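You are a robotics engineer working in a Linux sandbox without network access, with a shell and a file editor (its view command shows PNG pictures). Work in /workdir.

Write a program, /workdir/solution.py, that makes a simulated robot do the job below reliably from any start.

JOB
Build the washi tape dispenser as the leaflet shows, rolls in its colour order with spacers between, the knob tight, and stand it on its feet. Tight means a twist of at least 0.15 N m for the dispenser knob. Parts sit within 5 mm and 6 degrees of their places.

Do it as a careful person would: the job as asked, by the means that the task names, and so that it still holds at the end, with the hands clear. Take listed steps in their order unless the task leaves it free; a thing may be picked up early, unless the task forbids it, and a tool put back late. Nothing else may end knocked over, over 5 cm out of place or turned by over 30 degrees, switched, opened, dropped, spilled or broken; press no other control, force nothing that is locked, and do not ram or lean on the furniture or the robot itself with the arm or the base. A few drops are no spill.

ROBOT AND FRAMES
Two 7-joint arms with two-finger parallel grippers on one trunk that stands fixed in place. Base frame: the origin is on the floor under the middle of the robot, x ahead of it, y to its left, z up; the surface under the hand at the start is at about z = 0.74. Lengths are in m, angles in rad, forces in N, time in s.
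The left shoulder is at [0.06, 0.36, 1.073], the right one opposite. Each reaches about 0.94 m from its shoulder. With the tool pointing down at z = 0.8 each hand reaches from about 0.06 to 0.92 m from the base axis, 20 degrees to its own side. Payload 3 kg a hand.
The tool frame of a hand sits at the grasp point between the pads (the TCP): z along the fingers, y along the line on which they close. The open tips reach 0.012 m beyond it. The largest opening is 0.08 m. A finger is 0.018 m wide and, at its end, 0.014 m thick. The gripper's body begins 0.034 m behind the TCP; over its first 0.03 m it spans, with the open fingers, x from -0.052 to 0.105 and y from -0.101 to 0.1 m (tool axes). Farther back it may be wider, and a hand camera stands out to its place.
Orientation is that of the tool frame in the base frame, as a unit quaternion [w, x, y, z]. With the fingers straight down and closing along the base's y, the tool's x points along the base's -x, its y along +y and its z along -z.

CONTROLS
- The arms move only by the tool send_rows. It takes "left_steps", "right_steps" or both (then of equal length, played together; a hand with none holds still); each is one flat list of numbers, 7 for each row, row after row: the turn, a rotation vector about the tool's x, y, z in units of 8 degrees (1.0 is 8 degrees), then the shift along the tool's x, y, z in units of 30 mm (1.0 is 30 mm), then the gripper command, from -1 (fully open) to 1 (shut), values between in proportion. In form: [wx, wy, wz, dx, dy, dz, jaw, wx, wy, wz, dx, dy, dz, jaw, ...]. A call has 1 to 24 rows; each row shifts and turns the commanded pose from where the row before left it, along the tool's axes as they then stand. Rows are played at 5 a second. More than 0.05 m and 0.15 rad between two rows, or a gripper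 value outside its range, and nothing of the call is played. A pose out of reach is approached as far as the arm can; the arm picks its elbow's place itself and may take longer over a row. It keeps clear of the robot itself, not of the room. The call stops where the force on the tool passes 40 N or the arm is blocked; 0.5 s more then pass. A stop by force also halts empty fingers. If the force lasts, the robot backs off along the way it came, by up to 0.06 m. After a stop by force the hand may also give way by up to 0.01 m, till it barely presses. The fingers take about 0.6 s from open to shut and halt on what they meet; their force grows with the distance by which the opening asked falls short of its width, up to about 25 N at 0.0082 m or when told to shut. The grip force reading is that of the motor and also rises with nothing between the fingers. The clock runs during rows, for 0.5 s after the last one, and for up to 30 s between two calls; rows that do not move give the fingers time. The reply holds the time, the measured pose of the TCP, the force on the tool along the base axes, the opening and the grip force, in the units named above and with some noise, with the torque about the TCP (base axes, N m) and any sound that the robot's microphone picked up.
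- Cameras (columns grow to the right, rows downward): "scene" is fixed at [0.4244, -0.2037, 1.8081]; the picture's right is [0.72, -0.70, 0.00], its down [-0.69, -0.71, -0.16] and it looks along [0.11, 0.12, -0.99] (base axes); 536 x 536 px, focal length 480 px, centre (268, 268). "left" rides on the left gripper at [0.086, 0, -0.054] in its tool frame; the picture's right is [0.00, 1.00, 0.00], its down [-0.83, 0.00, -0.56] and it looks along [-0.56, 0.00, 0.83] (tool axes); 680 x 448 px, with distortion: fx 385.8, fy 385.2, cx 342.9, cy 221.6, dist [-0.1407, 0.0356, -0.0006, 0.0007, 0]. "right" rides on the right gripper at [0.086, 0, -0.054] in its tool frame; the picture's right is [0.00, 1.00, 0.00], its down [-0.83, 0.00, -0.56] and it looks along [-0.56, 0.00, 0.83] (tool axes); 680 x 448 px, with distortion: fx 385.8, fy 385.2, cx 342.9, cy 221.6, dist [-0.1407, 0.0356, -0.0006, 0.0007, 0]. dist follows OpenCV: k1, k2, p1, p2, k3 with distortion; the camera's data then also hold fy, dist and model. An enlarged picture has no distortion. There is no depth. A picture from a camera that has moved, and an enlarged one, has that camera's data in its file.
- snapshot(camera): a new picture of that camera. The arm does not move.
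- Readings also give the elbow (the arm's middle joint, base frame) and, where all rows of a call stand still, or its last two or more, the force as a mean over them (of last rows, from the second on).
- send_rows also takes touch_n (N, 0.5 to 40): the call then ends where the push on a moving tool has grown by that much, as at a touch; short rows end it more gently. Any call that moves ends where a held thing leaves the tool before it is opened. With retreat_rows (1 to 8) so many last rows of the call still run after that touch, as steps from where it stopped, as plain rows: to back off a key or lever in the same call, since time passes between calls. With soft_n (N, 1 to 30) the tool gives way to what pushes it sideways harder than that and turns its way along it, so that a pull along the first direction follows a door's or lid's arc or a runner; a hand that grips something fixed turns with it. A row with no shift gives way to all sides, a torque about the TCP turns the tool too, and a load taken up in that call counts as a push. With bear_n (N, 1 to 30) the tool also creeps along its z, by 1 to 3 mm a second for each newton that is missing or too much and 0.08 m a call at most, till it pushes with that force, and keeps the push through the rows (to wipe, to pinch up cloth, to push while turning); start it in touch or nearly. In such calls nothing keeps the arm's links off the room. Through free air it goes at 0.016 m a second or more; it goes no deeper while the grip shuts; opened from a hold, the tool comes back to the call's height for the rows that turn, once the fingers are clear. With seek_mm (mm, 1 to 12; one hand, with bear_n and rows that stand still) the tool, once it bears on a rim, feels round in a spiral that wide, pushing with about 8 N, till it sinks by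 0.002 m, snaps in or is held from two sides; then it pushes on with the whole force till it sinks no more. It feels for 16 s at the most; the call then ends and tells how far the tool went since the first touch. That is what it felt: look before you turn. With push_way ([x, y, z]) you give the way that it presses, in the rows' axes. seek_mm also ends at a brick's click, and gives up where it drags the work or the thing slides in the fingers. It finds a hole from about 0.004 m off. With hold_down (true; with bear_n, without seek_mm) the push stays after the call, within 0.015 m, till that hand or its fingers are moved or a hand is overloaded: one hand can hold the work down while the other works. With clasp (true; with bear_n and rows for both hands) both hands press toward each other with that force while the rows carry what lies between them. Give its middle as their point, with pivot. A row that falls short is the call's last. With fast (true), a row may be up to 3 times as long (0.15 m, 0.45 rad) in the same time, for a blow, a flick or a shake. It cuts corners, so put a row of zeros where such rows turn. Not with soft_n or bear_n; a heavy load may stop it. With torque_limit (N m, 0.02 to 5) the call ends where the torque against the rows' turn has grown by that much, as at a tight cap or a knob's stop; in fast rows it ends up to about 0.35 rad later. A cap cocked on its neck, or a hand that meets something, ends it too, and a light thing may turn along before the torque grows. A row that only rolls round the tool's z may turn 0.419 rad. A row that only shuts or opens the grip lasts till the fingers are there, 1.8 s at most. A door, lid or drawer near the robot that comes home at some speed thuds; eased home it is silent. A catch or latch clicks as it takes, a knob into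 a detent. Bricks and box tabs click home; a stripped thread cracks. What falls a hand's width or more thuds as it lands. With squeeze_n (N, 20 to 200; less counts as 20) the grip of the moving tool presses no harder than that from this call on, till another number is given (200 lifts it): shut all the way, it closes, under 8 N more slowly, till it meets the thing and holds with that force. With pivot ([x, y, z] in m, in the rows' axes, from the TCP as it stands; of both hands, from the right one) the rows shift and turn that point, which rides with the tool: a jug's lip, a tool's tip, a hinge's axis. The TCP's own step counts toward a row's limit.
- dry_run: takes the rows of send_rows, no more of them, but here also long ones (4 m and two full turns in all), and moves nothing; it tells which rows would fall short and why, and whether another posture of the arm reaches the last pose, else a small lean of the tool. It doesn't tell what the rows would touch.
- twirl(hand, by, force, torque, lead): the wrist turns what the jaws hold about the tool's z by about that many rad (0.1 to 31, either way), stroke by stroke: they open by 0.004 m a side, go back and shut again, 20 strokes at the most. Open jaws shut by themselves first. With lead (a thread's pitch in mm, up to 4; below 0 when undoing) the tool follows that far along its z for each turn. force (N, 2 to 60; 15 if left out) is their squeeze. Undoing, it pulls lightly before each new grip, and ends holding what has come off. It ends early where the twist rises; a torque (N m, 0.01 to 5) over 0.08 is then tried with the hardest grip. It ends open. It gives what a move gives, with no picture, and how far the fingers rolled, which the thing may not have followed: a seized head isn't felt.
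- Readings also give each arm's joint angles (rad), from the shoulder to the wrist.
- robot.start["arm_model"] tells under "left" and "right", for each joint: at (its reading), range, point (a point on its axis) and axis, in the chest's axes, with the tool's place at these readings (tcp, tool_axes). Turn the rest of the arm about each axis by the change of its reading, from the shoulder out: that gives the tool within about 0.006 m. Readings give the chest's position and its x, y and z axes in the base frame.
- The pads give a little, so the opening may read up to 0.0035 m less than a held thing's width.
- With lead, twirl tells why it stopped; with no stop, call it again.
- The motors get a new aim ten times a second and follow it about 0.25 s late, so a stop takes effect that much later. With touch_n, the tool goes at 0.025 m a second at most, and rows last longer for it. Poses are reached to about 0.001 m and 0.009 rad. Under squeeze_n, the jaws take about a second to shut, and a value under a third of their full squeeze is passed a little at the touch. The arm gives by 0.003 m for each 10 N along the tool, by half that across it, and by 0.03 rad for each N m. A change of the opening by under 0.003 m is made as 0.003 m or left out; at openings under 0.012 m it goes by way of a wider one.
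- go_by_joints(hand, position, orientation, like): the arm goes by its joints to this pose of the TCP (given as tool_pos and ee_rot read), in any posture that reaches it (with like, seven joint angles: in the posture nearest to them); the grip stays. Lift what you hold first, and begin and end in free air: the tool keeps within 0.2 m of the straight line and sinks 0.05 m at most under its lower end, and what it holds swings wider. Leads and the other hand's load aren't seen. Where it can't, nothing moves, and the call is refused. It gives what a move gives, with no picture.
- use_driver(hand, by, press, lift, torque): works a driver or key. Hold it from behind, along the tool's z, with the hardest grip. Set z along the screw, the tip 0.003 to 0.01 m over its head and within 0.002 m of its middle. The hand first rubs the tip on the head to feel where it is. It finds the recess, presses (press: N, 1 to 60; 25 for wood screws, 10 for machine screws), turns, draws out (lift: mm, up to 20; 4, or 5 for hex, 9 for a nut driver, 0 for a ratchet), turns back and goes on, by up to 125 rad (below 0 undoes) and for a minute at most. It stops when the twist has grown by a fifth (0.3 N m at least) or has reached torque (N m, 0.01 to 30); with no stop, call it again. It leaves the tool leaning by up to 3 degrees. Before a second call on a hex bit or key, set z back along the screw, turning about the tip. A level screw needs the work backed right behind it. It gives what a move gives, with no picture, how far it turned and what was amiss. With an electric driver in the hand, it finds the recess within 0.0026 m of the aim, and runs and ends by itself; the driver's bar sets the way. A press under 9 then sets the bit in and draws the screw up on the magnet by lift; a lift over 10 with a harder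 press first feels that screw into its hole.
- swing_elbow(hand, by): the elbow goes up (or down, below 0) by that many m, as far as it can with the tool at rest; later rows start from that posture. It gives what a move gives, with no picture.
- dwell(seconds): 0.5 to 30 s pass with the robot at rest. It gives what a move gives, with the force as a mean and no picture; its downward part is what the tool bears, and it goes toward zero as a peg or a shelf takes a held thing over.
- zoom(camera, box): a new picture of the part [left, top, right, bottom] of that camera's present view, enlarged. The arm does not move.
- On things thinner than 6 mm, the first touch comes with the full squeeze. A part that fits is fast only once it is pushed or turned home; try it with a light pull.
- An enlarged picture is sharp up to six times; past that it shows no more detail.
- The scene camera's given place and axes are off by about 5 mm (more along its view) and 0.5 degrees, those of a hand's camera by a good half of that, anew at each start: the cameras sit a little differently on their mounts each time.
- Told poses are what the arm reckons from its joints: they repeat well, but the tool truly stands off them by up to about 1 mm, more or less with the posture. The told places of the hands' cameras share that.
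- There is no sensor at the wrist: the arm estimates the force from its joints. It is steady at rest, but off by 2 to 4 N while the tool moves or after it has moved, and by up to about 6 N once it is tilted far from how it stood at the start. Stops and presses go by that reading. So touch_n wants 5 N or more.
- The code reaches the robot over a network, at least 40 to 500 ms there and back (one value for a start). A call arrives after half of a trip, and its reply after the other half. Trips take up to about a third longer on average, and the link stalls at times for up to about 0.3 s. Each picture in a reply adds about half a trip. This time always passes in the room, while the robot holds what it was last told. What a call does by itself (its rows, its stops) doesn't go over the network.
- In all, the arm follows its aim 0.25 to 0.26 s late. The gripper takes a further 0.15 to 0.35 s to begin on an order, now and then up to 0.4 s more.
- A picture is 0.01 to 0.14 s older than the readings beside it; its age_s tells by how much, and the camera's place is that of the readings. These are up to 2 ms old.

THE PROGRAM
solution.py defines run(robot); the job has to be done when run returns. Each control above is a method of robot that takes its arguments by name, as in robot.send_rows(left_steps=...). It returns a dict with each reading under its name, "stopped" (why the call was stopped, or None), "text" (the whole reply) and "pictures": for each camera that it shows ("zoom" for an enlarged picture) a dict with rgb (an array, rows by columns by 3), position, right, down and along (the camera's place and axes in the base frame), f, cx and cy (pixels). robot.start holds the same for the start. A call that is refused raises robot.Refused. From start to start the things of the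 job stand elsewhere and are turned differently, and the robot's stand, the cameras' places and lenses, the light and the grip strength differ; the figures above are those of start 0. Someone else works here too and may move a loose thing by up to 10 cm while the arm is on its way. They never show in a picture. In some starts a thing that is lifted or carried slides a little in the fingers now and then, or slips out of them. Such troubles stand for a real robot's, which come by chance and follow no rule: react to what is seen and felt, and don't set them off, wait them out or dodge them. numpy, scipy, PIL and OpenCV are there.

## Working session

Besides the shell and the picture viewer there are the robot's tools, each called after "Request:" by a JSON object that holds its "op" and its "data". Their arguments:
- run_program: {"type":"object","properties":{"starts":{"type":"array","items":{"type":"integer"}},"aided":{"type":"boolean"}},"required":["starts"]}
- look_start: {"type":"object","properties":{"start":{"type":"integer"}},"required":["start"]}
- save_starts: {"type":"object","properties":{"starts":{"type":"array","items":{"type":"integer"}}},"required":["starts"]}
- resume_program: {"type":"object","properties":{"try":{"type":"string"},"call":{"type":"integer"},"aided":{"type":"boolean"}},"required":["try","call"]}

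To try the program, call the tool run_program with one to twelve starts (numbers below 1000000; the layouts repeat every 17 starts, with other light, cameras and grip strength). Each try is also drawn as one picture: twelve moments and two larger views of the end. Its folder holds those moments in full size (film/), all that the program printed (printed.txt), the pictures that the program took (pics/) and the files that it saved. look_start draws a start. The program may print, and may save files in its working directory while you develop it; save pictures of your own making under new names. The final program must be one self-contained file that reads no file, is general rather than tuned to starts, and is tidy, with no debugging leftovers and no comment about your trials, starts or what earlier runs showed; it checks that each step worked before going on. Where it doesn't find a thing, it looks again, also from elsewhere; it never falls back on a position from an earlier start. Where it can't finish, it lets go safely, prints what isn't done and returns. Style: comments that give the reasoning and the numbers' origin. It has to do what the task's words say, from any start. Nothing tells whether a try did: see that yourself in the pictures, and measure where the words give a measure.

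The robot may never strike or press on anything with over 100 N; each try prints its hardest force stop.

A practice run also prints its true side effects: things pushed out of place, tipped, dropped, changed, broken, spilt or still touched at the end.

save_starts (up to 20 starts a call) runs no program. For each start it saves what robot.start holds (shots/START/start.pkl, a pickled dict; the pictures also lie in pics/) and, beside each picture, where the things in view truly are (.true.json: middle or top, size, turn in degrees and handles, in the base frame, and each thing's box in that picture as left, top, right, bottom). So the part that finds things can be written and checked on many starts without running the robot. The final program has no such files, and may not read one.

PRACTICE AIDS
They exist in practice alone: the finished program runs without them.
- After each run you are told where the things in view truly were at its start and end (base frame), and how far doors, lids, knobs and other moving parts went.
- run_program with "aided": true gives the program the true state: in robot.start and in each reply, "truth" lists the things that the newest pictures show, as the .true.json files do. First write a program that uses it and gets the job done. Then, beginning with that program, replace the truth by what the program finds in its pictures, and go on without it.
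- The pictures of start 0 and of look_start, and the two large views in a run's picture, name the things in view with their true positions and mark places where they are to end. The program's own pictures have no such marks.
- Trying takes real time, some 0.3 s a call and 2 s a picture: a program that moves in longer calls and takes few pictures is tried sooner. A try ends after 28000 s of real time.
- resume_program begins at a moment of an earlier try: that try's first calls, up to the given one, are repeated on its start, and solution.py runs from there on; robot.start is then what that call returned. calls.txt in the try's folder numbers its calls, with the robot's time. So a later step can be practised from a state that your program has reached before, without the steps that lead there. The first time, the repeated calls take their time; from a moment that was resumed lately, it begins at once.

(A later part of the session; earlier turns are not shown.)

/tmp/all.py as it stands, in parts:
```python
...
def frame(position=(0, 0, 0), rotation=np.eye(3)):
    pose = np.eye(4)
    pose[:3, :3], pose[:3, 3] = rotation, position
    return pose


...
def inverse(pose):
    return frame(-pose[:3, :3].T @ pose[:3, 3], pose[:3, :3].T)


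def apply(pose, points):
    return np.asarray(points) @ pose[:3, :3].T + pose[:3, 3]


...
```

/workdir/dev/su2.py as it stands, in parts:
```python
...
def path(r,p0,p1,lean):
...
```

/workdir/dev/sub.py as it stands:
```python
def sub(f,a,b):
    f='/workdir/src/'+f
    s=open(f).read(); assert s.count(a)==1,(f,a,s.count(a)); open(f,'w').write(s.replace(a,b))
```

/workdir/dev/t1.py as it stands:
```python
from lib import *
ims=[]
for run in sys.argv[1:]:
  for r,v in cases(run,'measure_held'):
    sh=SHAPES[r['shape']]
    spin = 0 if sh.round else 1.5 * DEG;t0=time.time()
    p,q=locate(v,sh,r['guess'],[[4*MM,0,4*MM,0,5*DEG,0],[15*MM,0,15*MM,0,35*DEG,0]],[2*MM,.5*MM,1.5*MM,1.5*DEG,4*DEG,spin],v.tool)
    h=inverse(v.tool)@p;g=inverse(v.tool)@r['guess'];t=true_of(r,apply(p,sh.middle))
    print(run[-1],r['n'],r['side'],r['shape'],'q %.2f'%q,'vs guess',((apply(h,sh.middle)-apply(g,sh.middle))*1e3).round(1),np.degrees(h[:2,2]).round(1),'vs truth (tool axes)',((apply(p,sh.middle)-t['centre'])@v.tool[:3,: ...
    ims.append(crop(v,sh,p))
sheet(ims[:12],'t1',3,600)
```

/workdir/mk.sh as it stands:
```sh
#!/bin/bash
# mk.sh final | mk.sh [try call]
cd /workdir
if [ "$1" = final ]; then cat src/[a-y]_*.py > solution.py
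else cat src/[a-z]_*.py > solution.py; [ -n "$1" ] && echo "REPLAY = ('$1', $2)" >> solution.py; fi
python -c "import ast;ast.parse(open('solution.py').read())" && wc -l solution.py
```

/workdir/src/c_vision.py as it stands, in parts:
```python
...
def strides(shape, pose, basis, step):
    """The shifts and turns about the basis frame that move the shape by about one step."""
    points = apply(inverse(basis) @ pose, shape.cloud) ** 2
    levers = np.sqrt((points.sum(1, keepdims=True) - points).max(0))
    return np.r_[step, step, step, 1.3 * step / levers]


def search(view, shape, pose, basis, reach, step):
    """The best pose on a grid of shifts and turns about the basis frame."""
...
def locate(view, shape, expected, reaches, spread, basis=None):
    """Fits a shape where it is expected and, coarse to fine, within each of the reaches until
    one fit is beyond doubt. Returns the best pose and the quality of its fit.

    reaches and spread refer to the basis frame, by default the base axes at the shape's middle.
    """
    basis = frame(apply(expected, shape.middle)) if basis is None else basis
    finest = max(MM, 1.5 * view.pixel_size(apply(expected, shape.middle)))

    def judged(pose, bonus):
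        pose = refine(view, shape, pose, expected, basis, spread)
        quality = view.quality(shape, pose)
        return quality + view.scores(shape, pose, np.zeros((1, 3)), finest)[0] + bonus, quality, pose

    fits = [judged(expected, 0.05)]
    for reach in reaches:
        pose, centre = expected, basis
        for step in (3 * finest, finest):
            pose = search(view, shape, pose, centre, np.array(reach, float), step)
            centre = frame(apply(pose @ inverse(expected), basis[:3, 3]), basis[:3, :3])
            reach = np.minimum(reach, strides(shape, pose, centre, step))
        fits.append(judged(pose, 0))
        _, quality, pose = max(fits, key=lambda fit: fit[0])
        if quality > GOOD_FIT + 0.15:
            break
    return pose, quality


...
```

View /workdir/view/b.png

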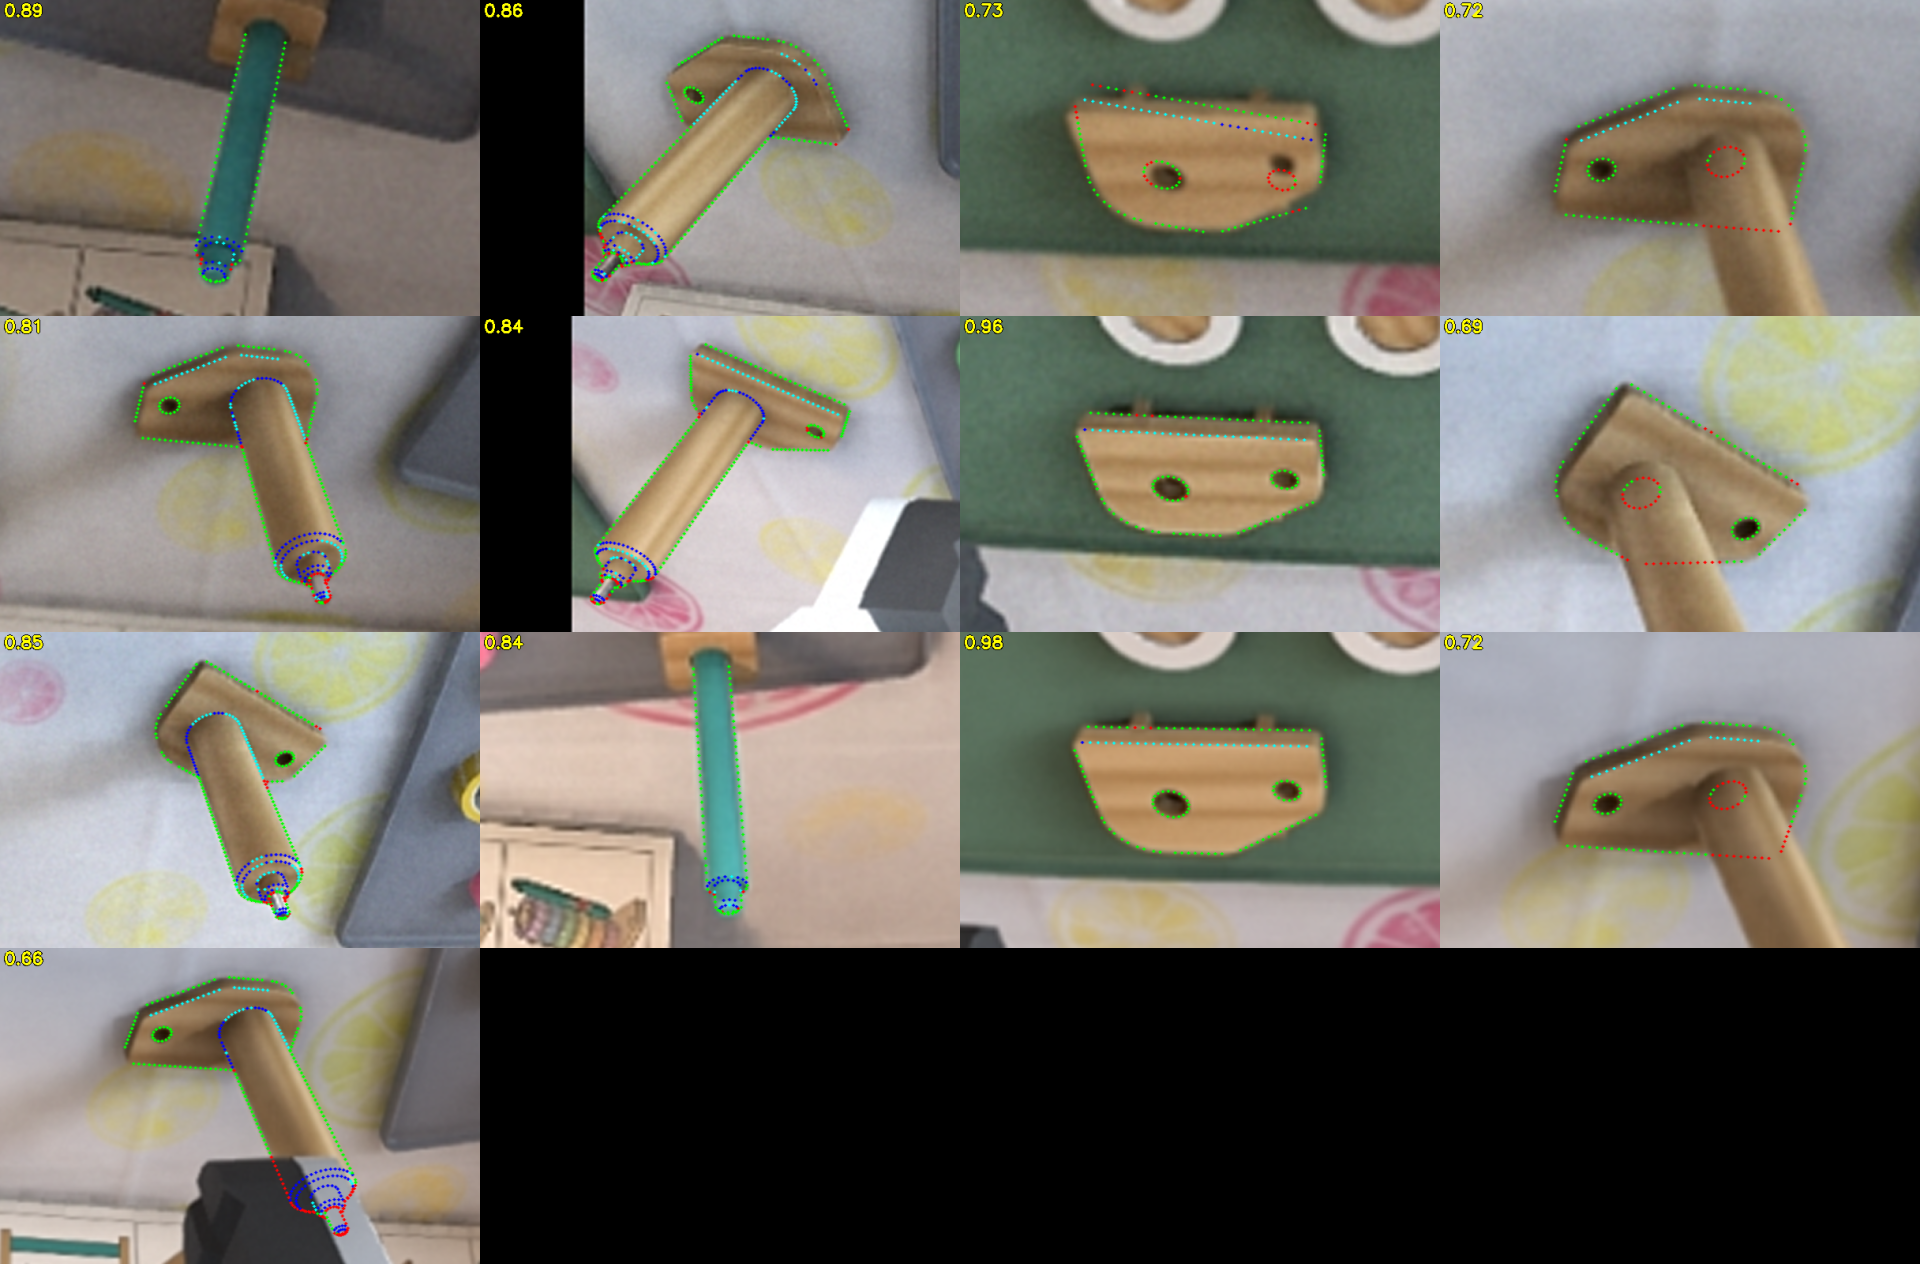

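```bash
cd /workdir && python - <<'E'
import sys,re; sys.path.insert(0,'dev')
from sub import sub
sub('c_vision.py','''        pose, centre = expected, basis
        for step in (3 * finest, finest):
            pose = search(view, shape, pose, centre, np.array(reach, float), step)
            centre = frame(apply(pose @ inverse(expected), basis[:3, 3]), basis[:3, :3])
            reach = np.minimum(reach, strides(shape, pose, centre, step))
''','''        pose = search(view, shape, expected, basis, reach, 3 * finest)
        near = np.minimum(reach, strides(shape, expected, basis, 3 * finest))
        for _ in range(2):
            centre = frame(apply(pose @ inverse(expected), basis[:3, 3]), basis[:3, :3])
            pose = search(view, shape, pose, centre, near, finest)
''')
E
python dev/t_find.py 0 1 2 3 4 5 6 7 8 9 10 11 12 13 14 15 16 | grep right; python dev/t1.py 013_start1 013_start4 | cut -c1-130; ./mk.sh
```

```text
0 right 3.2s spacer:1.00(2),1.00(3),1.00(3),0.99(4),0.99(4) side:0.95(3),0.64(273) axle:0.77(1) tray 0.73 [(2, 0)]
1 right 3.0s spacer: side:0.96(2) axle: tray 0.60 []
2 right 3.2s spacer:1.00(2),1.00(1),1.00(2),0.99(2),0.99(3) side:0.96(2),0.69(286) axle:0.93(2) tray 0.82 [(3, 1)]
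3 right 2.9s spacer:1.00(2),1.00(3),1.00(2),1.00(3),0.99(4) side:0.96(3),0.61(343) axle:0.76(1) tray 0.82 [(4, 0)]
4 right 3.1s spacer:1.00(3),0.99(3),0.99(4),0.99(3),0.99(2) side:0.97(1),0.72(264) axle:0.81(3) tray 0.76 []
5 right 2.9s spacer:0.99(5),0.99(5),0.99(6),0.99(5),0.99(5) side:0.97(7),0.70(218) axle:0.78(5) tray 0.66 [(8, 1)]
6 right 3.4s spacer:1.00(1),1.00(1),1.00(2),1.00(2),0.99(2) side:0.98(2),0.70(218) axle:0.94(0) tray 0.79 []
7 right 3.1s spacer:1.00(3),1.00(4),1.00(4),1.00(5),0.99(4) side:0.99(6),0.73(295) axle:0.82(3) tray 0.77 [(3, 0)]
8 right 3.2s spacer:1.00(1),1.00(0),1.00(1),1.00(2),0.99(3) side:0.93(2),0.69(268) axle:0.85(1) tray 0.79 [(1, 0)]
9 right 3.2s spacer:1.00(3),1.00(4),0.99(5),0.99(6),0.99(5) side:0.96(6),0.75(224) axle:0.90(4) tray 0.72 []
10 right 3.1s spacer:1.00(3),0.99(4),0.99(3),0.99(4),0.99(5) side:0.99(4),0.71(264),0.66(259) axle:0.83(4) tray 0.77 []
11 right 3.1s spacer:1.00(1),1.00(1),1.00(2),1.00(2),1.00(2) side:0.98(0) axle:0.86(1) tray 0.65 [(1, 0)]
12 right 3.0s spacer:1.00(2),1.00(2),0.99(2),0.99(2),0.99(2) side:0.93(2),0.74(223) axle:0.86(3) tray 0.72 [(3, 0)]
13 right 2.7s spacer:1.00(3),1.00(3),0.99(4),0.99(4),0.99(4) side:0.95(4),0.76(267) axle:0.86(3) tray 0.83 []
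14 right 2.7s spacer:0.99(3),0.99(4),0.99(3),0.99(5),0.99(4) side:0.94(4),0.69(216) axle:0.82(1) tray 0.72 []
15 right 2.8s spacer:0.99(3),0.99(4),0.99(3),0.99(4),0.99(5) side:0.96(3),0.69(333) axle:0.85(2) tray 0.71 []
16 right 2.8s spacer:1.00(4),1.00(5),0.99(4),0.99(6),0.99(5) side:0.98(4),0.72(294) axle:0.65(5) tray 0.67 [(4, 0)]
1 46 left rail q 0.96 vs guess [0.5 0.1 0.6] [-0.4  0.1] vs truth (tool axes) [-1.  -1.4  2.3] 0 0.1s
1 49 left rail q 0.86 vs guess [ 0.8  0.1 -0.7] [-0.1  0.1] vs truth (tool axes) [-0.1 -0.7  1.7] 1 0.1s
1 52 left rail q 0.86 vs guess [ 0.5 -0.  -0.3] [-0.1  0. ] vs truth (tool axes) [-0.6 -1.3  1.2] 0 0.1s
1 54 left rail q 0.64 vs guess [ 3.7  0.  -3.1] [0.3 0. ] vs truth (tool axes) [-1.4  0.1  3.6] 2 0.3s
1 56 left rail q 0.66 vs guess [ 4.2  0.1 -3.1] [-2.4 -0.3] vs truth (tool axes) [-5.1 -0.8  7.2] 5 0.3s
4 46 left rail q 0.92 vs guess [-0.2  0.5  0.4] [-0.2  0.3] vs truth (tool axes) [-0.4  1.6  3.3] 0 0.1s
4 49 left rail q 0.93 vs guess [ 1.5  0.1 -2.9] [-0.1  0.3] vs truth (tool axes) [-0.5  0.9  2.5] 0 0.1s
4 52 left rail q 0.88 vs guess [ 0.3  0.  -0.2] [-0.1  0.2] vs truth (tool axes) [-0.2  1.2  2.8] 0 0.1s
4 70 right side q 0.74 vs guess [-0.4 -0.1  0.1] [-0.6 -0.9] vs truth (tool axes) [-3.5 -0.5  0.5] 0 0.2s
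4 74 right side q 0.78 vs guess [-0.1 -0.1  0.1] [ 0.4 -0.4] vs truth (tool axes) [-3.   0.2  1.5] 1 0.2s
4 90 left knob q 0.91 vs guess [-0.1  0.8  0.6] [-0.2  0.2] vs truth (tool axes) [0.  1.  1.7] 0 0.1s
4 93 left knob q 0.79 vs guess [ 0.3  0.  -0.2] [-0.1  0.4] vs truth (tool axes) [0.1 1.  2.2] 0 0.2s
1629 solution.py
```

Request:
{"op": "run_program", "data": {"starts": [0,1,3,7,8,9,10,11,12,13,14,16], "aided": true}}

```text
start 0: the program ran to its end; ended at 601 s after 339 calls; force stops 0; side effects: none; picture: runs/014_start0/film.png
truly, at the start (base frame, m): dispenser axle middle [0.788, -0.09, 0.808], turned -53.0 degrees; pink washi roll middle [0.731, 0.186, 0.751], turned -95.0 degrees; spacer disc middle [0.613, -0.286, 0.753], turned -90.0 degrees; orange washi roll middle [0.659, 0.273, 0.751], turned -95.0 degrees; spacer disc middle [0.612, -0.366, 0.753], turned -90.0 degrees; yellow washi roll middle [0.724, 0.107, 0.751], turned -95.0 degrees; spacer disc middle [0.612, -0.446, 0.753], turned -90.0 degrees; green washi roll middle [0.645, 0.114, 0.751], turned -95.0 degrees; spacer disc middle [0.693, -0.286, 0.753], turned -90.0 degrees; blue washi roll middle [0.738, 0.266, 0.751], turned -95.0 degrees; spacer disc middle [0.692, -0.366, 0.753], turned -90.0 degrees; purple washi roll middle [0.652, 0.193, 0.751], turned -95.0 degrees; tape rail middle [0.817, 0.229, 0.809], turned -95.0 degrees; dispenser side middle [0.774, -0.362, 0.756], turned 180.0 degrees; dispenser knob middle [0.809, 0.134, 0.753], turned -95.0 degrees; green spacer tray middle [0.694, -0.366, 0.746], turned -90.0 degrees
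truly, at the end (base frame, m): dispenser axle middle [0.652, -0.077, 0.768], turned -122.0 degrees; pink washi roll middle [0.704, -0.068, 0.769], turned 115.0 degrees; spacer disc middle [0.68, -0.079, 0.769], turned -66.0 degrees; orange washi roll middle [0.688, -0.075, 0.769], turned 114.0 degrees; spacer disc middle [0.647, -0.094, 0.769], turned -66.0 degrees; yellow washi roll middle [0.671, -0.083, 0.769], turned -66.0 degrees; spacer disc middle [0.63, -0.101, 0.769], turned -66.0 degrees; green washi roll middle [0.655, -0.09, 0.769], turned -66.0 degrees; spacer disc middle [0.696, -0.072, 0.769], turned -66.0 degrees; blue washi roll middle [0.639, -0.097, 0.769], turned -66.0 degrees; spacer disc middle [0.663, -0.086, 0.769], turned -66.0 degrees; purple washi roll middle [0.622, -0.105, 0.77], turned 115.0 degrees; tape rail middle [0.644, -0.046, 0.761], turned -68.0 degrees; dispenser side middle [0.604, -0.098, 0.768], turned 127.0 degrees; dispenser knob middle [0.597, -0.116, 0.77], turned 115.0 degrees; green spacer tray middle [0.694, -0.366, 0.746], turned -90.0 degrees
[0 t=0] wall 12:54:20
[339 t=601] end wall 13:31:50

start 1: the program ran to its end; ended at 638 s after 349 calls; force stops 0; side effects: none; picture: runs/014_start1/film.png
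truly, at the start (base frame, m): dispenser axle middle [0.556, 0.09, 0.808], turned 51.0 degrees; pink washi roll middle [0.586, 0.367, 0.751], turned -85.0 degrees; spacer disc middle [0.529, -0.088, 0.753], turned -96.0 degrees; orange washi roll middle [0.499, 0.44, 0.751], turned -85.0 degrees; spacer disc middle [0.521, -0.167, 0.753], turned -96.0 degrees; yellow washi roll middle [0.593, 0.288, 0.751], turned -85.0 degrees; spacer disc middle [0.513, -0.247, 0.753], turned -96.0 degrees; green washi roll middle [0.514, 0.28, 0.751], turned -85.0 degrees; spacer disc middle [0.609, -0.096, 0.753], turned -96.0 degrees; blue washi roll middle [0.579, 0.447, 0.751], turned -85.0 degrees; spacer disc middle [0.601, -0.175, 0.753], turned -96.0 degrees; purple washi roll middle [0.506, 0.36, 0.751], turned -85.0 degrees; tape rail middle [0.663, 0.425, 0.809], turned -85.0 degrees; dispenser side middle [0.683, -0.179, 0.756], turned 174.0 degrees; dispenser knob middle [0.672, 0.33, 0.753], turned -85.0 degrees; grey tape tray middle [0.588, 0.368, 0.757], turned -85.0 degrees
truly, at the end (base frame, m): dispenser axle middle [0.556, 0.107, 0.808], turned -90.0 degrees; pink washi roll middle [0.568, 0.108, 0.756], turned -112.0 degrees; spacer disc middle [0.569, 0.108, 0.765], turned -45.0 degrees; orange washi roll middle [0.569, 0.108, 0.774], turned -161.0 degrees; spacer disc middle [0.569, 0.108, 0.801], turned -28.0 degrees; yellow washi roll middle [0.569, 0.109, 0.792], turned -73.0 degrees; spacer disc middle [0.569, 0.108, 0.837], turned -42.0 degrees; green washi roll middle [0.568, 0.108, 0.81], turned -160.0 degrees; spacer disc middle [0.569, 0.108, 0.783], turned -81.0 degrees; blue washi roll middle [0.569, 0.108, 0.828], turned -65.0 degrees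; spacer disc middle [0.568, 0.108, 0.819], turned -25.0 degrees; purple washi roll middle [0.569, 0.108, 0.846], turned -113.0 degrees; tape rail middle [0.524, 0.101, 0.802], turned -79.0 degrees; dispenser side middle [0.556, 0.107, 0.861], turned -90.0 degrees; dispenser knob middle [0.569, 0.109, 0.874], turned -120.0 degrees; green spacer tray middle [0.603, -0.176, 0.746], turned -96.0 degrees
[0 t=0] wall 12:55:05
[314 t=572] stand the dispenser on its feet: the fingers missed the axle
[330 t=598] stand the dispenser on its feet: the axle has moved
[336 t=617] stand the dispenser on its feet: the fingers missed the axle
[344 t=629] stand the dispenser on its feet: the fingers missed the axle
[346 t=631] Stopped: the fingers missed the axle. Not done: stand the dispenser on its feet.
[349 t=638] end wall 13:29:22

start 3: the program ran to its end; ended at 552 s after 336 calls; force stops 0; side effects: none; picture: runs/014_start3/film.png
truly, at the start (base frame, m): dispenser axle middle [0.724, 0.018, 0.808], turned -32.0 degrees; pink washi roll middle [0.698, 0.225, 0.751], turned -90.0 degrees; spacer disc middle [0.634, -0.233, 0.753], turned -94.0 degrees; orange washi roll middle [0.618, 0.305, 0.751], turned -90.0 degrees; spacer disc middle [0.629, -0.313, 0.753], turned -94.0 degrees; yellow washi roll middle [0.698, 0.145, 0.751], turned -90.0 degrees; spacer disc middle [0.624, -0.392, 0.753], turned -94.0 degrees; green washi roll middle [0.618, 0.145, 0.751], turned -90.0 degrees; spacer disc middle [0.714, -0.238, 0.753], turned -94.0 degrees; blue washi roll middle [0.698, 0.305, 0.751], turned -90.0 degrees; spacer disc middle [0.709, -0.318, 0.753], turned -94.0 degrees; purple washi roll middle [0.618, 0.225, 0.751], turned -90.0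 degrees; tape rail middle [0.78, 0.275, 0.809], turned -90.0 degrees; dispenser side middle [0.791, -0.319, 0.756], turned 176.0 degrees; dispenser knob middle [0.78, 0.18, 0.753], turned -90.0 degrees; green spacer tray middle [0.711, -0.318, 0.746], turned -94.0 degrees
truly, at the end (base frame, m): dispenser axle middle [0.647, -0.037, 0.768], turned -127.0 degrees; pink washi roll middle [0.699, -0.024, 0.769], turned 119.0 degrees; spacer disc middle [0.691, -0.028, 0.769], turned -62.0 degrees; orange washi roll middle [0.683, -0.033, 0.769], turned -62.0 degrees; spacer disc middle [0.659, -0.045, 0.77], turned -62.0 degrees; yellow washi roll middle [0.667, -0.041, 0.77], turned -63.0 degrees; spacer disc middle [0.627, -0.062, 0.769], turned -62.0 degrees; green washi roll middle [0.651, -0.05, 0.769], turned -62.0 degrees; spacer disc middle [0.675, -0.037, 0.769], turned -62.0 degrees; blue washi roll middle [0.635, -0.058, 0.769], turned -62.0 degrees; spacer disc middle [0.643, -0.054, 0.77], turned -62.0 degrees; purple washi roll middle [0.619, -0.067, 0.77], turned 121.0 degrees; tape rail middle [0.637, -0.007, 0.762], turned -65.0 degrees; dispenser side middle [0.6, -0.062, 0.769], turned 129.0 degrees; dispenser knob middle [0.595, -0.08, 0.77], turned 119.0 degrees; grey tape tray middle [0.7, 0.225, 0.757], turned -90.0 degrees
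[0 t=0] wall 12:54:20
[336 t=552] end wall 13:28:30

start 7: the program ran to its end; ended at 794 s after 391 calls; force stops 0; side effects: none; picture: runs/014_start7/film.png
truly, at the start (base frame, m): dispenser axle middle [0.72, 0.031, 0.808], turned 158.0 degrees; pink washi roll middle [0.704, 0.26, 0.751], turned -84.0 degrees; spacer disc middle [0.606, -0.187, 0.753], turned -90.0 degrees; orange washi roll middle [0.617, 0.331, 0.751], turned -84.0 degrees; spacer disc middle [0.606, -0.267, 0.753], turned -90.0 degrees; yellow washi roll middle [0.713, 0.181, 0.751], turned -84.0 degrees; spacer disc middle [0.606, -0.347, 0.753], turned -90.0 degrees; green washi roll middle [0.633, 0.172, 0.751], turned -84.0 degrees; spacer disc middle [0.686, -0.187, 0.753], turned -90.0 degrees; blue washi roll middle [0.696, 0.34, 0.751], turned -84.0 degrees; spacer disc middle [0.686, -0.267, 0.753], turned -90.0 degrees; purple washi roll middle [0.625, 0.252, 0.751], turned -84.0 degrees; tape rail middle [0.781, 0.318, 0.809], turned -84.0 degrees; dispenser side middle [0.768, -0.262, 0.756], turned -180.0 degrees; dispenser knob middle [0.791, 0.224, 0.753], turned -84.0 degrees; green spacer tray middle [0.688, -0.267, 0.746], turned -90.0 degrees
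truly, at the end (base frame, m): dispenser axle middle [0.678, 0.024, 0.773], turned -162.0 degrees; pink washi roll middle [0.73, 0.026, 0.77], turned 119.0 degrees; spacer disc middle [0.705, 0.019, 0.772], turned -77.0 degrees; orange washi roll middle [0.713, 0.021, 0.772], turned 115.0 degrees; spacer disc middle [0.67, 0.008, 0.776], turned -73.0 degrees; yellow washi roll middle [0.696, 0.016, 0.773], turned -83.0 degrees; spacer disc middle [0.653, 0.003, 0.776], turned -67.0 degrees; green washi roll middle [0.679, 0.011, 0.774], turned -83.0 degrees; spacer disc middle [0.722, 0.024, 0.771], turned -79.0 degrees; blue washi roll middle [0.661, 0.005, 0.776], turned -86.0 degrees; spacer disc middle [0.688, 0.013, 0.775], turned -73.0 degrees; purple washi roll middle [0.644, 0.0, 0.777], turned -162.0 degrees; tape rail middle [0.674, 0.007, 0.746], turned 157.0 degrees; dispenser side middle [0.634, -0.015, 0.771], turned -69.0 degrees; dispenser knob middle [0.616, -0.008, 0.78], turned -82.0 degrees; grey tape tray middle [0.706, 0.26, 0.757], turned -84.0 degrees
[0 t=0] wall 12:55:48
[70 t=116] fit the orange roll: the fingers missed the part
[243 t=379] fit the knob: the part cannot be made out in the fingers
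[391 t=794] Stopped: the axle was not found standing. Not done: stand the dispenser on its feet.
[391 t=794] end wall 13:32:40

start 8: the program ran to its end; ended at 584 s after 353 calls; force stops 0; side effects: none; picture: runs/014_start8/film.png
truly, at the start (base frame, m): dispenser axle middle [0.776, -0.058, 0.808], turned -32.0 degrees; pink washi roll middle [0.707, 0.215, 0.751], turned -92.0 degrees; spacer disc middle [0.617, -0.231, 0.753], turned -97.0 degrees; orange washi roll middle [0.63, 0.297, 0.751], turned -92.0 degrees; spacer disc middle [0.608, -0.311, 0.753], turned -97.0 degrees; yellow washi roll middle [0.705, 0.135, 0.751], turned -92.0 degrees; spacer disc middle [0.598, -0.39, 0.753], turned -97.0 degrees; green washi roll middle [0.625, 0.137, 0.751], turned -92.0 degrees; spacer disc middle [0.697, -0.241, 0.753], turned -97.0 degrees; blue washi roll middle [0.71, 0.295, 0.751], turned -92.0 degrees; spacer disc middle [0.687, -0.32, 0.753], turned -97.0 degrees; purple washi roll middle [0.627, 0.217, 0.751], turned -92.0 degrees; tape rail middle [0.791, 0.262, 0.809], turned -92.0 degrees; dispenser side middle [0.769, -0.325, 0.756], turned 173.0 degrees; dispenser knob middle [0.788, 0.167, 0.753], turned -92.0 degrees; green spacer tray middle [0.689, -0.32, 0.746], turned -97.0 degrees
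truly, at the end (base frame, m): dispenser axle middle [0.641, -0.036, 0.769], turned -149.0 degrees; pink washi roll middle [0.693, -0.026, 0.77], turned 119.0 degrees; spacer disc middle [0.685, -0.03, 0.77], turned -66.0 degrees; orange washi roll middle [0.676, -0.033, 0.77], turned -67.0 degrees; spacer disc middle [0.652, -0.045, 0.77], turned -65.0 degrees; yellow washi roll middle [0.66, -0.041, 0.77], turned -69.0 degrees; spacer disc middle [0.619, -0.061, 0.771], turned -64.0 degrees; green washi roll middle [0.644, -0.049, 0.771], turned -69.0 degrees; spacer disc middle [0.668, -0.037, 0.77], turned -66.0 degrees; blue washi roll middle [0.627, -0.057, 0.771], turned -66.0 degrees; spacer disc middle [0.636, -0.053, 0.771], turned -64.0 degrees; purple washi roll middle [0.611, -0.065, 0.771], turned 122.0 degrees; tape rail middle [0.632, -0.006, 0.763], turned -72.0 degrees; dispenser side middle [0.593, -0.059, 0.77], turned 136.0 degrees; dispenser knob middle [0.587, -0.076, 0.772], turned 118.0 degrees; green spacer tray middle [0.689, -0.32, 0.746], turned -97.0 degrees
[0 t=0] wall 12:55:51
[242 t=388] fit the knob: the knob missed the stud
[353 t=584] end wall 13:31:08

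start 9: the program ran to its end; ended at 393 s after 235 calls; force stops 0; side effects: none; picture: runs/014_start9/film.png
truly, at the start (base frame, m): dispenser axle middle [0.703, -0.059, 0.808], turned 26.0 degrees; pink washi roll middle [0.717, 0.283, 0.751], turned -96.0 degrees; spacer disc middle [0.612, -0.198, 0.753], turned -91.0 degrees; orange washi roll middle [0.645, 0.371, 0.751], turned -96.0 degrees; spacer disc middle [0.61, -0.278, 0.753], turned -91.0 degrees; yellow washi roll middle [0.709, 0.204, 0.751], turned -96.0 degrees; spacer disc middle [0.608, -0.358, 0.753], turned -91.0 degrees; green washi roll middle [0.629, 0.212, 0.751], turned -96.0 degrees; spacer disc middle [0.692, -0.199, 0.753], turned -91.0 degrees; blue washi roll middle [0.725, 0.363, 0.751], turned -96.0 degrees; spacer disc middle [0.69, -0.279, 0.753], turned -91.0 degrees; purple washi roll middle [0.637, 0.291, 0.751], turned -96.0 degrees; tape rail middle [0.804, 0.325, 0.809], turned -96.0 degrees; dispenser side middle [0.772, -0.276, 0.756], turned 179.0 degrees; dispenser knob middle [0.794, 0.23, 0.753], turned -96.0 degrees; grey tape tray middle [0.719, 0.283, 0.757], turned -96.0 degrees
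truly, at the end (base frame, m): dispenser axle middle [0.667, -0.005, 0.808], turned -98.0 degrees; pink washi roll middle [0.68, -0.005, 0.756], turned -114.0 degrees; spacer disc middle [0.681, -0.004, 0.783], turned -55.0 degrees; orange washi roll middle [0.68, -0.005, 0.774], turned -155.0 degrees; spacer disc middle [0.68, -0.005, 0.819], turned -18.0 degrees; yellow washi roll middle [0.68, -0.004, 0.792], turned -73.0 degrees; spacer disc middle [0.68, -0.005, 0.837], turned -68.0 degrees; green washi roll middle [0.68, -0.005, 0.81], turned -72.0 degrees; spacer disc middle [0.68, -0.005, 0.765], turned -63.0 degrees; blue washi roll middle [0.68, -0.005, 0.828], turned -77.0 degrees; spacer disc middle [0.681, -0.005, 0.801], turned -17.0 degrees; tape rail middle [0.803, 0.325, 0.809], turned -96.0 degrees; dispenser side middle [0.772, -0.276, 0.756], turned 179.0 degrees; dispenser knob middle [0.794, 0.23, 0.753], turned -96.0 degrees; grey tape tray middle [0.719, 0.283, 0.757], turned -96.0 degrees; green spacer tray middle [0.692, -0.279, 0.746], turned -91.0 degrees
[0 t=0] wall 12:55:06
[167 t=288] fit the spacer 5: the ring caught on the axle's shoulder
[183 t=318] fit the spacer 5: the part is not in its seat
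[235 t=393] Stopped: the spacer 5 was not found. Not done: fit the spacer 5; fit the purple roll; fit the rail; fit the side; fit the knob; tighten the knob; stand the dispenser on its feet.
[235 t=393] end wall 13:07:13

start 10: the program ran to its end; ended at 660 s after 337 calls; force stops 0; side effects: none; picture: runs/014_start10/film.png
truly, at the start (base frame, m): dispenser axle middle [0.808, -0.005, 0.808], turned 63.0 degrees; pink washi roll middle [0.752, 0.255, 0.751], turned -93.0 degrees; spacer disc middle [0.652, -0.196, 0.753], turned -90.0 degrees; orange washi roll middle [0.676, 0.339, 0.751], turned -93.0 degrees; spacer disc middle [0.652, -0.276, 0.753], turned -90.0 degrees; yellow washi roll middle [0.747, 0.175, 0.751], turned -93.0 degrees; spacer disc middle [0.652, -0.356, 0.753], turned -90.0 degrees; green washi roll middle [0.667, 0.179, 0.751], turned -93.0 degrees; spacer disc middle [0.732, -0.196, 0.753], turned -90.0 degrees; blue washi roll middle [0.756, 0.335, 0.751], turned -93.0 degrees; spacer disc middle [0.732, -0.276, 0.753], turned -90.0 degrees; purple washi roll middle [0.672, 0.259, 0.751], turned -93.0 degrees; tape rail middle [0.836, 0.3, 0.809], turned -93.0 degrees; dispenser side middle [0.814, -0.272, 0.756], turned 180.0 degrees; dispenser knob middle [0.831, 0.205, 0.753], turned -93.0 degrees; grey tape tray middle [0.754, 0.255, 0.757], turned -93.0 degrees
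truly, at the end (base frame, m): dispenser axle middle [0.688, -0.001, 0.768], turned -138.0 degrees; pink washi roll middle [0.739, 0.014, 0.769], turned 121.0 degrees; spacer disc middle [0.716, 0.0, 0.77], turned -61.0 degrees; orange washi roll middle [0.723, 0.005, 0.77], turned 120.0 degrees; spacer disc middle [0.684, -0.017, 0.77], turned -60.0 degrees; yellow washi roll middle [0.708, -0.004, 0.77], turned -61.0 degrees; spacer disc middle [0.669, -0.026, 0.77], turned -61.0 degrees; green washi roll middle [0.692, -0.013, 0.77], turned -62.0 degrees; spacer disc middle [0.731, 0.01, 0.77], turned -60.0 degrees; blue washi roll middle [0.677, -0.022, 0.77], turned -82.0 degrees; spacer disc middle [0.7, -0.008, 0.77], turned -60.0 degrees; purple washi roll middle [0.661, -0.031, 0.77], turned 121.0 degrees; tape rail middle [0.677, 0.03, 0.762], turned -65.0 degrees; dispenser side middle [0.642, -0.026, 0.769], turned 136.0 degrees; dispenser knob middle [0.637, -0.045, 0.771], turned 121.0 degrees; green spacer tray middle [0.734, -0.276, 0.746], turned -90.0 degrees
[0 t=0] wall 12:54:20
[337 t=659] end wall 13:32:13

start 11: the program ran to its end; ended at 353 s after 186 calls; force stops 0; side effects: none; picture: runs/014_start11/film.png
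truly, at the start (base frame, m): dispenser axle middle [0.721, 0.001, 0.808], turned 105.0 degrees; pink washi roll middle [0.765, 0.311, 0.751], turned -98.0 degrees; spacer disc middle [0.668, -0.145, 0.753], turned -90.0 degrees; orange washi roll middle [0.697, 0.401, 0.751], turned -98.0 degrees; spacer disc middle [0.668, -0.225, 0.753], turned -90.0 degrees; yellow washi roll middle [0.754, 0.232, 0.751], turned -98.0 degrees; spacer disc middle [0.668, -0.305, 0.753], turned -90.0 degrees; green washi roll middle [0.674, 0.243, 0.751], turned -98.0 degrees; spacer disc middle [0.748, -0.145, 0.753], turned -90.0 degrees; blue washi roll middle [0.776, 0.39, 0.751], turned -98.0 degrees; spacer disc middle [0.748, -0.225, 0.753], turned -90.0 degrees; purple washi roll middle [0.686, 0.322, 0.751], turned -98.0 degrees; tape rail middle [0.853, 0.349, 0.809], turned -98.0 degrees; dispenser side middle [0.83, -0.22, 0.756], turned 180.0 degrees; dispenser knob middle [0.84, 0.255, 0.753], turned -98.0 degrees; green spacer tray middle [0.75, -0.225, 0.746], turned -90.0 degrees
truly, at the end (base frame, m): dispenser axle middle [0.679, -0.004, 0.808], turned -96.0 degrees; pink washi roll middle [0.692, -0.003, 0.756], turned -124.0 degrees; spacer disc middle [0.692, -0.003, 0.783], turned -69.0 degrees; orange washi roll middle [0.692, -0.003, 0.774], turned -153.0 degrees; spacer disc middle [0.668, -0.225, 0.753], turned -90.0 degrees; yellow washi roll middle [0.754, 0.232, 0.751], turned -98.0 degrees; spacer disc middle [0.668, -0.305, 0.753], turned -90.0 degrees; spacer disc middle [0.692, -0.004, 0.765], turned -71.0 degrees; blue washi roll middle [0.776, 0.39, 0.751], turned -98.0 degrees; spacer disc middle [0.748, -0.225, 0.753], turned -90.0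 degrees; tape rail middle [0.853, 0.349, 0.809], turned -98.0 degrees; dispenser side middle [0.83, -0.22, 0.756], turned 180.0 degrees; dispenser knob middle [0.84, 0.255, 0.753], turned -98.0 degrees; grey tape tray middle [0.767, 0.31, 0.757], turned -98.0 degrees; green spacer tray middle [0.75, -0.225, 0.746], turned -90.0 degrees
[0 t=0] wall 12:55:04
[34 t=68] set the axle between the trays: the axle has moved
[38 t=77] set the axle between the trays: the axle has moved
[42 t=87] set the axle between the trays: the axle has moved
[105 t=211] fit the spacer 2: the ring caught on the axle's shoulder
[118 t=235] fit the spacer 2: the ring caught on the axle's shoulder
[134 t=264] fit the spacer 2: the part is not in its seat
[186 t=353] Stopped: the spacer 2 was not found. Not done: fit the spacer 2; fit the yellow roll; fit the spacer 3; fit the green roll; fit the spacer 4; fit the blue roll; fit the spacer 5; fit the purple roll; fit the rail; fit the side; fit the knob; tighten the knob; stand the dispenser on its feet.
[186 t=353] end wall 13:04:51

start 12: the program ran to its end; ended at 708 s after 393 calls; force stops 0; side effects: none; picture: runs/014_start12/film.png
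truly, at the start (base frame, m): dispenser axle middle [0.771, -0.148, 0.808], turned 169.0 degrees; pink washi roll middle [0.689, 0.171, 0.751], turned -93.0 degrees; spacer disc middle [0.618, -0.295, 0.753], turned -90.0 degrees; orange washi roll middle [0.614, 0.255, 0.751], turned -93.0 degrees; spacer disc middle [0.618, -0.375, 0.753], turned -90.0 degrees; yellow washi roll middle [0.685, 0.091, 0.751], turned -93.0 degrees; spacer disc middle [0.618, -0.455, 0.753], turned -90.0 degrees; green washi roll middle [0.605, 0.095, 0.751], turned -93.0 degrees; spacer disc middle [0.698, -0.295, 0.753], turned -90.0 degrees; blue washi roll middle [0.693, 0.251, 0.751], turned -93.0 degrees; spacer disc middle [0.698, -0.375, 0.753], turned -90.0 degrees; purple washi roll middle [0.609, 0.175, 0.751], turned -93.0 degrees; tape rail middle [0.774, 0.217, 0.809], turned -93.0 degrees; dispenser side middle [0.78, -0.37, 0.756], turned 180.0 degrees; dispenser knob middle [0.769, 0.122, 0.753], turned -93.0 degrees; green spacer tray middle [0.7, -0.375, 0.746], turned -90.0 degrees
truly, at the end (base frame, m): dispenser axle middle [0.633, -0.066, 0.808], turned 57.0 degrees; pink washi roll middle [0.622, -0.061, 0.756], turned 36.0 degrees; spacer disc middle [0.621, -0.061, 0.765], turned 111.0 degrees; orange washi roll middle [0.621, -0.061, 0.774], turned -20.0 degrees; spacer disc middle [0.621, -0.06, 0.801], turned 149.0 degrees; yellow washi roll middle [0.621, -0.061, 0.792], turned 63.0 degrees; spacer disc middle [0.621, -0.06, 0.783], turned -158.0 degrees; spacer disc middle [0.621, -0.061, 0.819], turned 148.0 degrees; tape rail middle [0.662, -0.077, 0.802], turned 75.0 degrees; dispenser side middle [0.633, -0.066, 0.861], turned 57.0 degrees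; dispenser knob middle [0.621, -0.061, 0.874], turned 35.0 degrees; green spacer tray middle [0.7, -0.375, 0.746], turned -90.0 degrees; grey tape tray middle [0.691, 0.171, 0.757], turned -93.0 degrees
[0 t=0] wall 12:55:51
[285 t=450] tighten the knob: the side cannot be made out
[341 t=543] stand the dispenser on its feet: the fingers missed the axle
[358 t=583] stand the dispenser on its feet: the axle has moved
[374 t=637] stand the dispenser on its feet: the axle has moved
[390 t=691] stand the dispenser on its feet: the axle has moved
[390 t=691] Stopped: the axle has moved. Not done: stand the dispenser on its feet.
[393 t=708] end wall 13:34:03

start 13: the program ran to its end; ended at 619 s after 333 calls; force stops 0; side effects: none; picture: runs/014_start13/film.png
truly, at the start (base frame, m): dispenser axle middle [0.759, 0.097, 0.808], turned -128.0 degrees; pink washi roll middle [0.763, 0.364, 0.751], turned -103.0 degrees; spacer disc middle [0.652, -0.096, 0.753], turned -88.0 degrees; orange washi roll middle [0.704, 0.46, 0.751], turned -103.0 degrees; spacer disc middle [0.655, -0.176, 0.753], turned -88.0 degrees; yellow washi roll middle [0.745, 0.286, 0.751], turned -103.0 degrees; spacer disc middle [0.657, -0.256, 0.753], turned -88.0 degrees; green washi roll middle [0.667, 0.304, 0.751], turned -103.0 degrees; spacer disc middle [0.732, -0.093, 0.753], turned -88.0 degrees; blue washi roll middle [0.782, 0.442, 0.751], turned -103.0 degrees; spacer disc middle [0.735, -0.173, 0.753], turned -88.0 degrees; purple washi roll middle [0.686, 0.382, 0.751], turned -103.0 degrees; tape rail middle [0.855, 0.394, 0.809], turned -103.0 degrees; dispenser side middle [0.816, -0.166, 0.756], turned -178.0 degrees; dispenser knob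 middle [0.833, 0.301, 0.753], turned -103.0 degrees; grey tape tray middle [0.765, 0.363, 0.757], turned -103.0 degrees
truly, at the end (base frame, m): dispenser axle middle [0.68, 0.106, 0.768], turned -98.0 degrees; pink washi roll middle [0.728, 0.128, 0.769], turned 128.0 degrees; spacer disc middle [0.707, 0.111, 0.769], turned -53.0 degrees; orange washi roll middle [0.714, 0.116, 0.769], turned 128.0 degrees; spacer disc middle [0.678, 0.089, 0.769], turned -52.0 degrees; yellow washi roll middle [0.7, 0.106, 0.769], turned 128.0 degrees; spacer disc middle [0.664, 0.078, 0.769], turned -52.0 degrees; green washi roll middle [0.685, 0.095, 0.769], turned -53.0 degrees; spacer disc middle [0.721, 0.122, 0.769], turned 130.0 degrees; blue washi roll middle [0.671, 0.084, 0.769], turned -53.0 degrees; spacer disc middle [0.693, 0.1, 0.769], turned -52.0 degrees; purple washi roll middle [0.657, 0.073, 0.769], turned 128.0 degrees; tape rail middle [0.665, 0.134, 0.762], turned 132.0 degrees; dispenser side middle [0.638, 0.074, 0.769], turned 135.0 degrees; dispenser knob middle [0.635, 0.056, 0.77], turned 128.0 degrees; grey tape tray middle [0.765, 0.363, 0.757], turned -103.0 degrees
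[0 t=0] wall 12:54:21
[333 t=618] end wall 13:31:33

start 14: the program ran to its end; ended at 581 s after 356 calls; force stops 0; side effects: none; picture: runs/014_start14/film.png
truly, at the start (base frame, m): dispenser axle middle [0.838, -0.109, 0.808], turned -24.0 degrees; pink washi roll middle [0.735, 0.236, 0.751], turned -95.0 degrees; spacer disc middle [0.671, -0.248, 0.753], turned -91.0 degrees; orange washi roll middle [0.662, 0.322, 0.751], turned -95.0 degrees; spacer disc middle [0.67, -0.328, 0.753], turned -91.0 degrees; yellow washi roll middle [0.729, 0.156, 0.751], turned -95.0 degrees; spacer disc middle [0.668, -0.408, 0.753], turned -91.0 degrees; green washi roll middle [0.649, 0.163, 0.751], turned -95.0 degrees; spacer disc middle [0.751, -0.25, 0.753], turned -91.0 degrees; blue washi roll middle [0.742, 0.316, 0.751], turned -95.0 degrees; spacer disc middle [0.75, -0.33, 0.753], turned -91.0 degrees; purple washi roll middle [0.656, 0.243, 0.751], turned -95.0 degrees; tape rail middle [0.821, 0.279, 0.809], turned -95.0 degrees; dispenser side middle [0.832, -0.326, 0.756], turned 179.0 degrees; dispenser knob middle [0.813, 0.184, 0.753], turned -95.0 degrees; grey tape tray middle [0.737, 0.236, 0.757], turned -95.0 degrees
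truly, at the end (base frame, m): dispenser axle middle [0.686, -0.038, 0.768], turned -44.0 degrees; pink washi roll middle [0.737, -0.026, 0.769], turned 117.0 degrees; spacer disc middle [0.729, -0.03, 0.769], turned -63.0 degrees; orange washi roll middle [0.721, -0.034, 0.769], turned 117.0 degrees; spacer disc middle [0.697, -0.047, 0.769], turned -63.0 degrees; yellow washi roll middle [0.705, -0.043, 0.769], turned -63.0 degrees; spacer disc middle [0.713, -0.038, 0.769], turned 114.0 degrees; tape rail middle [0.676, -0.008, 0.761], turned -64.0 degrees; dispenser side middle [0.639, -0.062, 0.768], turned 112.0 degrees; dispenser knob middle [0.633, -0.08, 0.77], turned 117.0 degrees; green spacer tray middle [0.752, -0.33, 0.746], turned -91.0 degrees; grey tape tray middle [0.737, 0.236, 0.757], turned -95.0 degrees
[0 t=0] wall 12:55:06
[296 t=464] tighten the knob: the side cannot be made out
[356 t=581] end wall 13:30:38

start 16: the program ran to its end; ended at 568 s after 351 calls; force stops 0; side effects: none; picture: runs/014_start16/film.png
truly, at the start (base frame, m): dispenser axle middle [0.712, 0.131, 0.808], turned -6.0 degrees; pink washi roll middle [0.657, 0.368, 0.751], turned -83.0 degrees; spacer disc middle [0.566, -0.082, 0.753], turned -91.0 degrees; orange washi roll middle [0.568, 0.437, 0.751], turned -83.0 degrees; spacer disc middle [0.565, -0.162, 0.753], turned -91.0 degrees; yellow washi roll middle [0.667, 0.288, 0.751], turned -83.0 degrees; spacer disc middle [0.563, -0.242, 0.753], turned -91.0 degrees; green washi roll middle [0.588, 0.278, 0.751], turned -83.0 degrees; spacer disc middle [0.646, -0.083, 0.753], turned -91.0 degrees; blue washi roll middle [0.647, 0.447, 0.751], turned -83.0 degrees; spacer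 disc middle [0.645, -0.163, 0.753], turned -91.0 degrees; purple washi roll middle [0.578, 0.357, 0.751], turned -83.0 degrees; tape rail middle [0.732, 0.427, 0.809], turned -83.0 degrees; dispenser side middle [0.727, -0.16, 0.756], turned 179.0 degrees; dispenser knob middle [0.744, 0.333, 0.753], turned -83.0 degrees; green spacer tray middle [0.647, -0.163, 0.746], turned -91.0 degrees
truly, at the end (base frame, m): dispenser axle middle [0.555, 0.095, 0.808], turned -89.0 degrees; pink washi roll middle [0.568, 0.098, 0.756], turned -108.0 degrees; spacer disc middle [0.568, 0.097, 0.765], turned -61.0 degrees; orange washi roll middle [0.568, 0.098, 0.774], turned -168.0 degrees; spacer disc middle [0.568, 0.097, 0.801], turned -33.0 degrees; yellow washi roll middle [0.568, 0.097, 0.792], turned -71.0 degrees; spacer disc middle [0.567, 0.098, 0.837], turned -55.0 degrees; green washi roll middle [0.568, 0.097, 0.81], turned -80.0 degrees; spacer disc middle [0.568, 0.097, 0.783], turned -57.0 degrees; blue washi roll middle [0.567, 0.098, 0.828], turned -66.0 degrees; spacer disc middle [0.567, 0.098, 0.819], turned -31.0 degrees; purple washi roll middle [0.567, 0.098, 0.846], turned -107.0 degrees; tape rail middle [0.523, 0.089, 0.802], turned -77.0 degrees; dispenser side middle [0.555, 0.095, 0.861], turned -90.0 degrees; dispenser knob middle [0.568, 0.098, 0.874], turned -120.0 degrees; green spacer tray middle [0.647, -0.163, 0.746], turned -91.0 degrees
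[0 t=0] wall 12:55:50
[324 t=520] stand the dispenser on its feet: the axle has moved
[331 t=542] stand the dispenser on its feet: the fingers missed the axle
[339 t=553] stand the dispenser on its feet: the fingers missed the axle
[347 t=563] stand the dispenser on its feet: the fingers missed the axle
[349 t=565] Stopped: the fingers missed the axle. Not done: stand the dispenser on its feet.
[351 t=568] end wall 13:27:24
```

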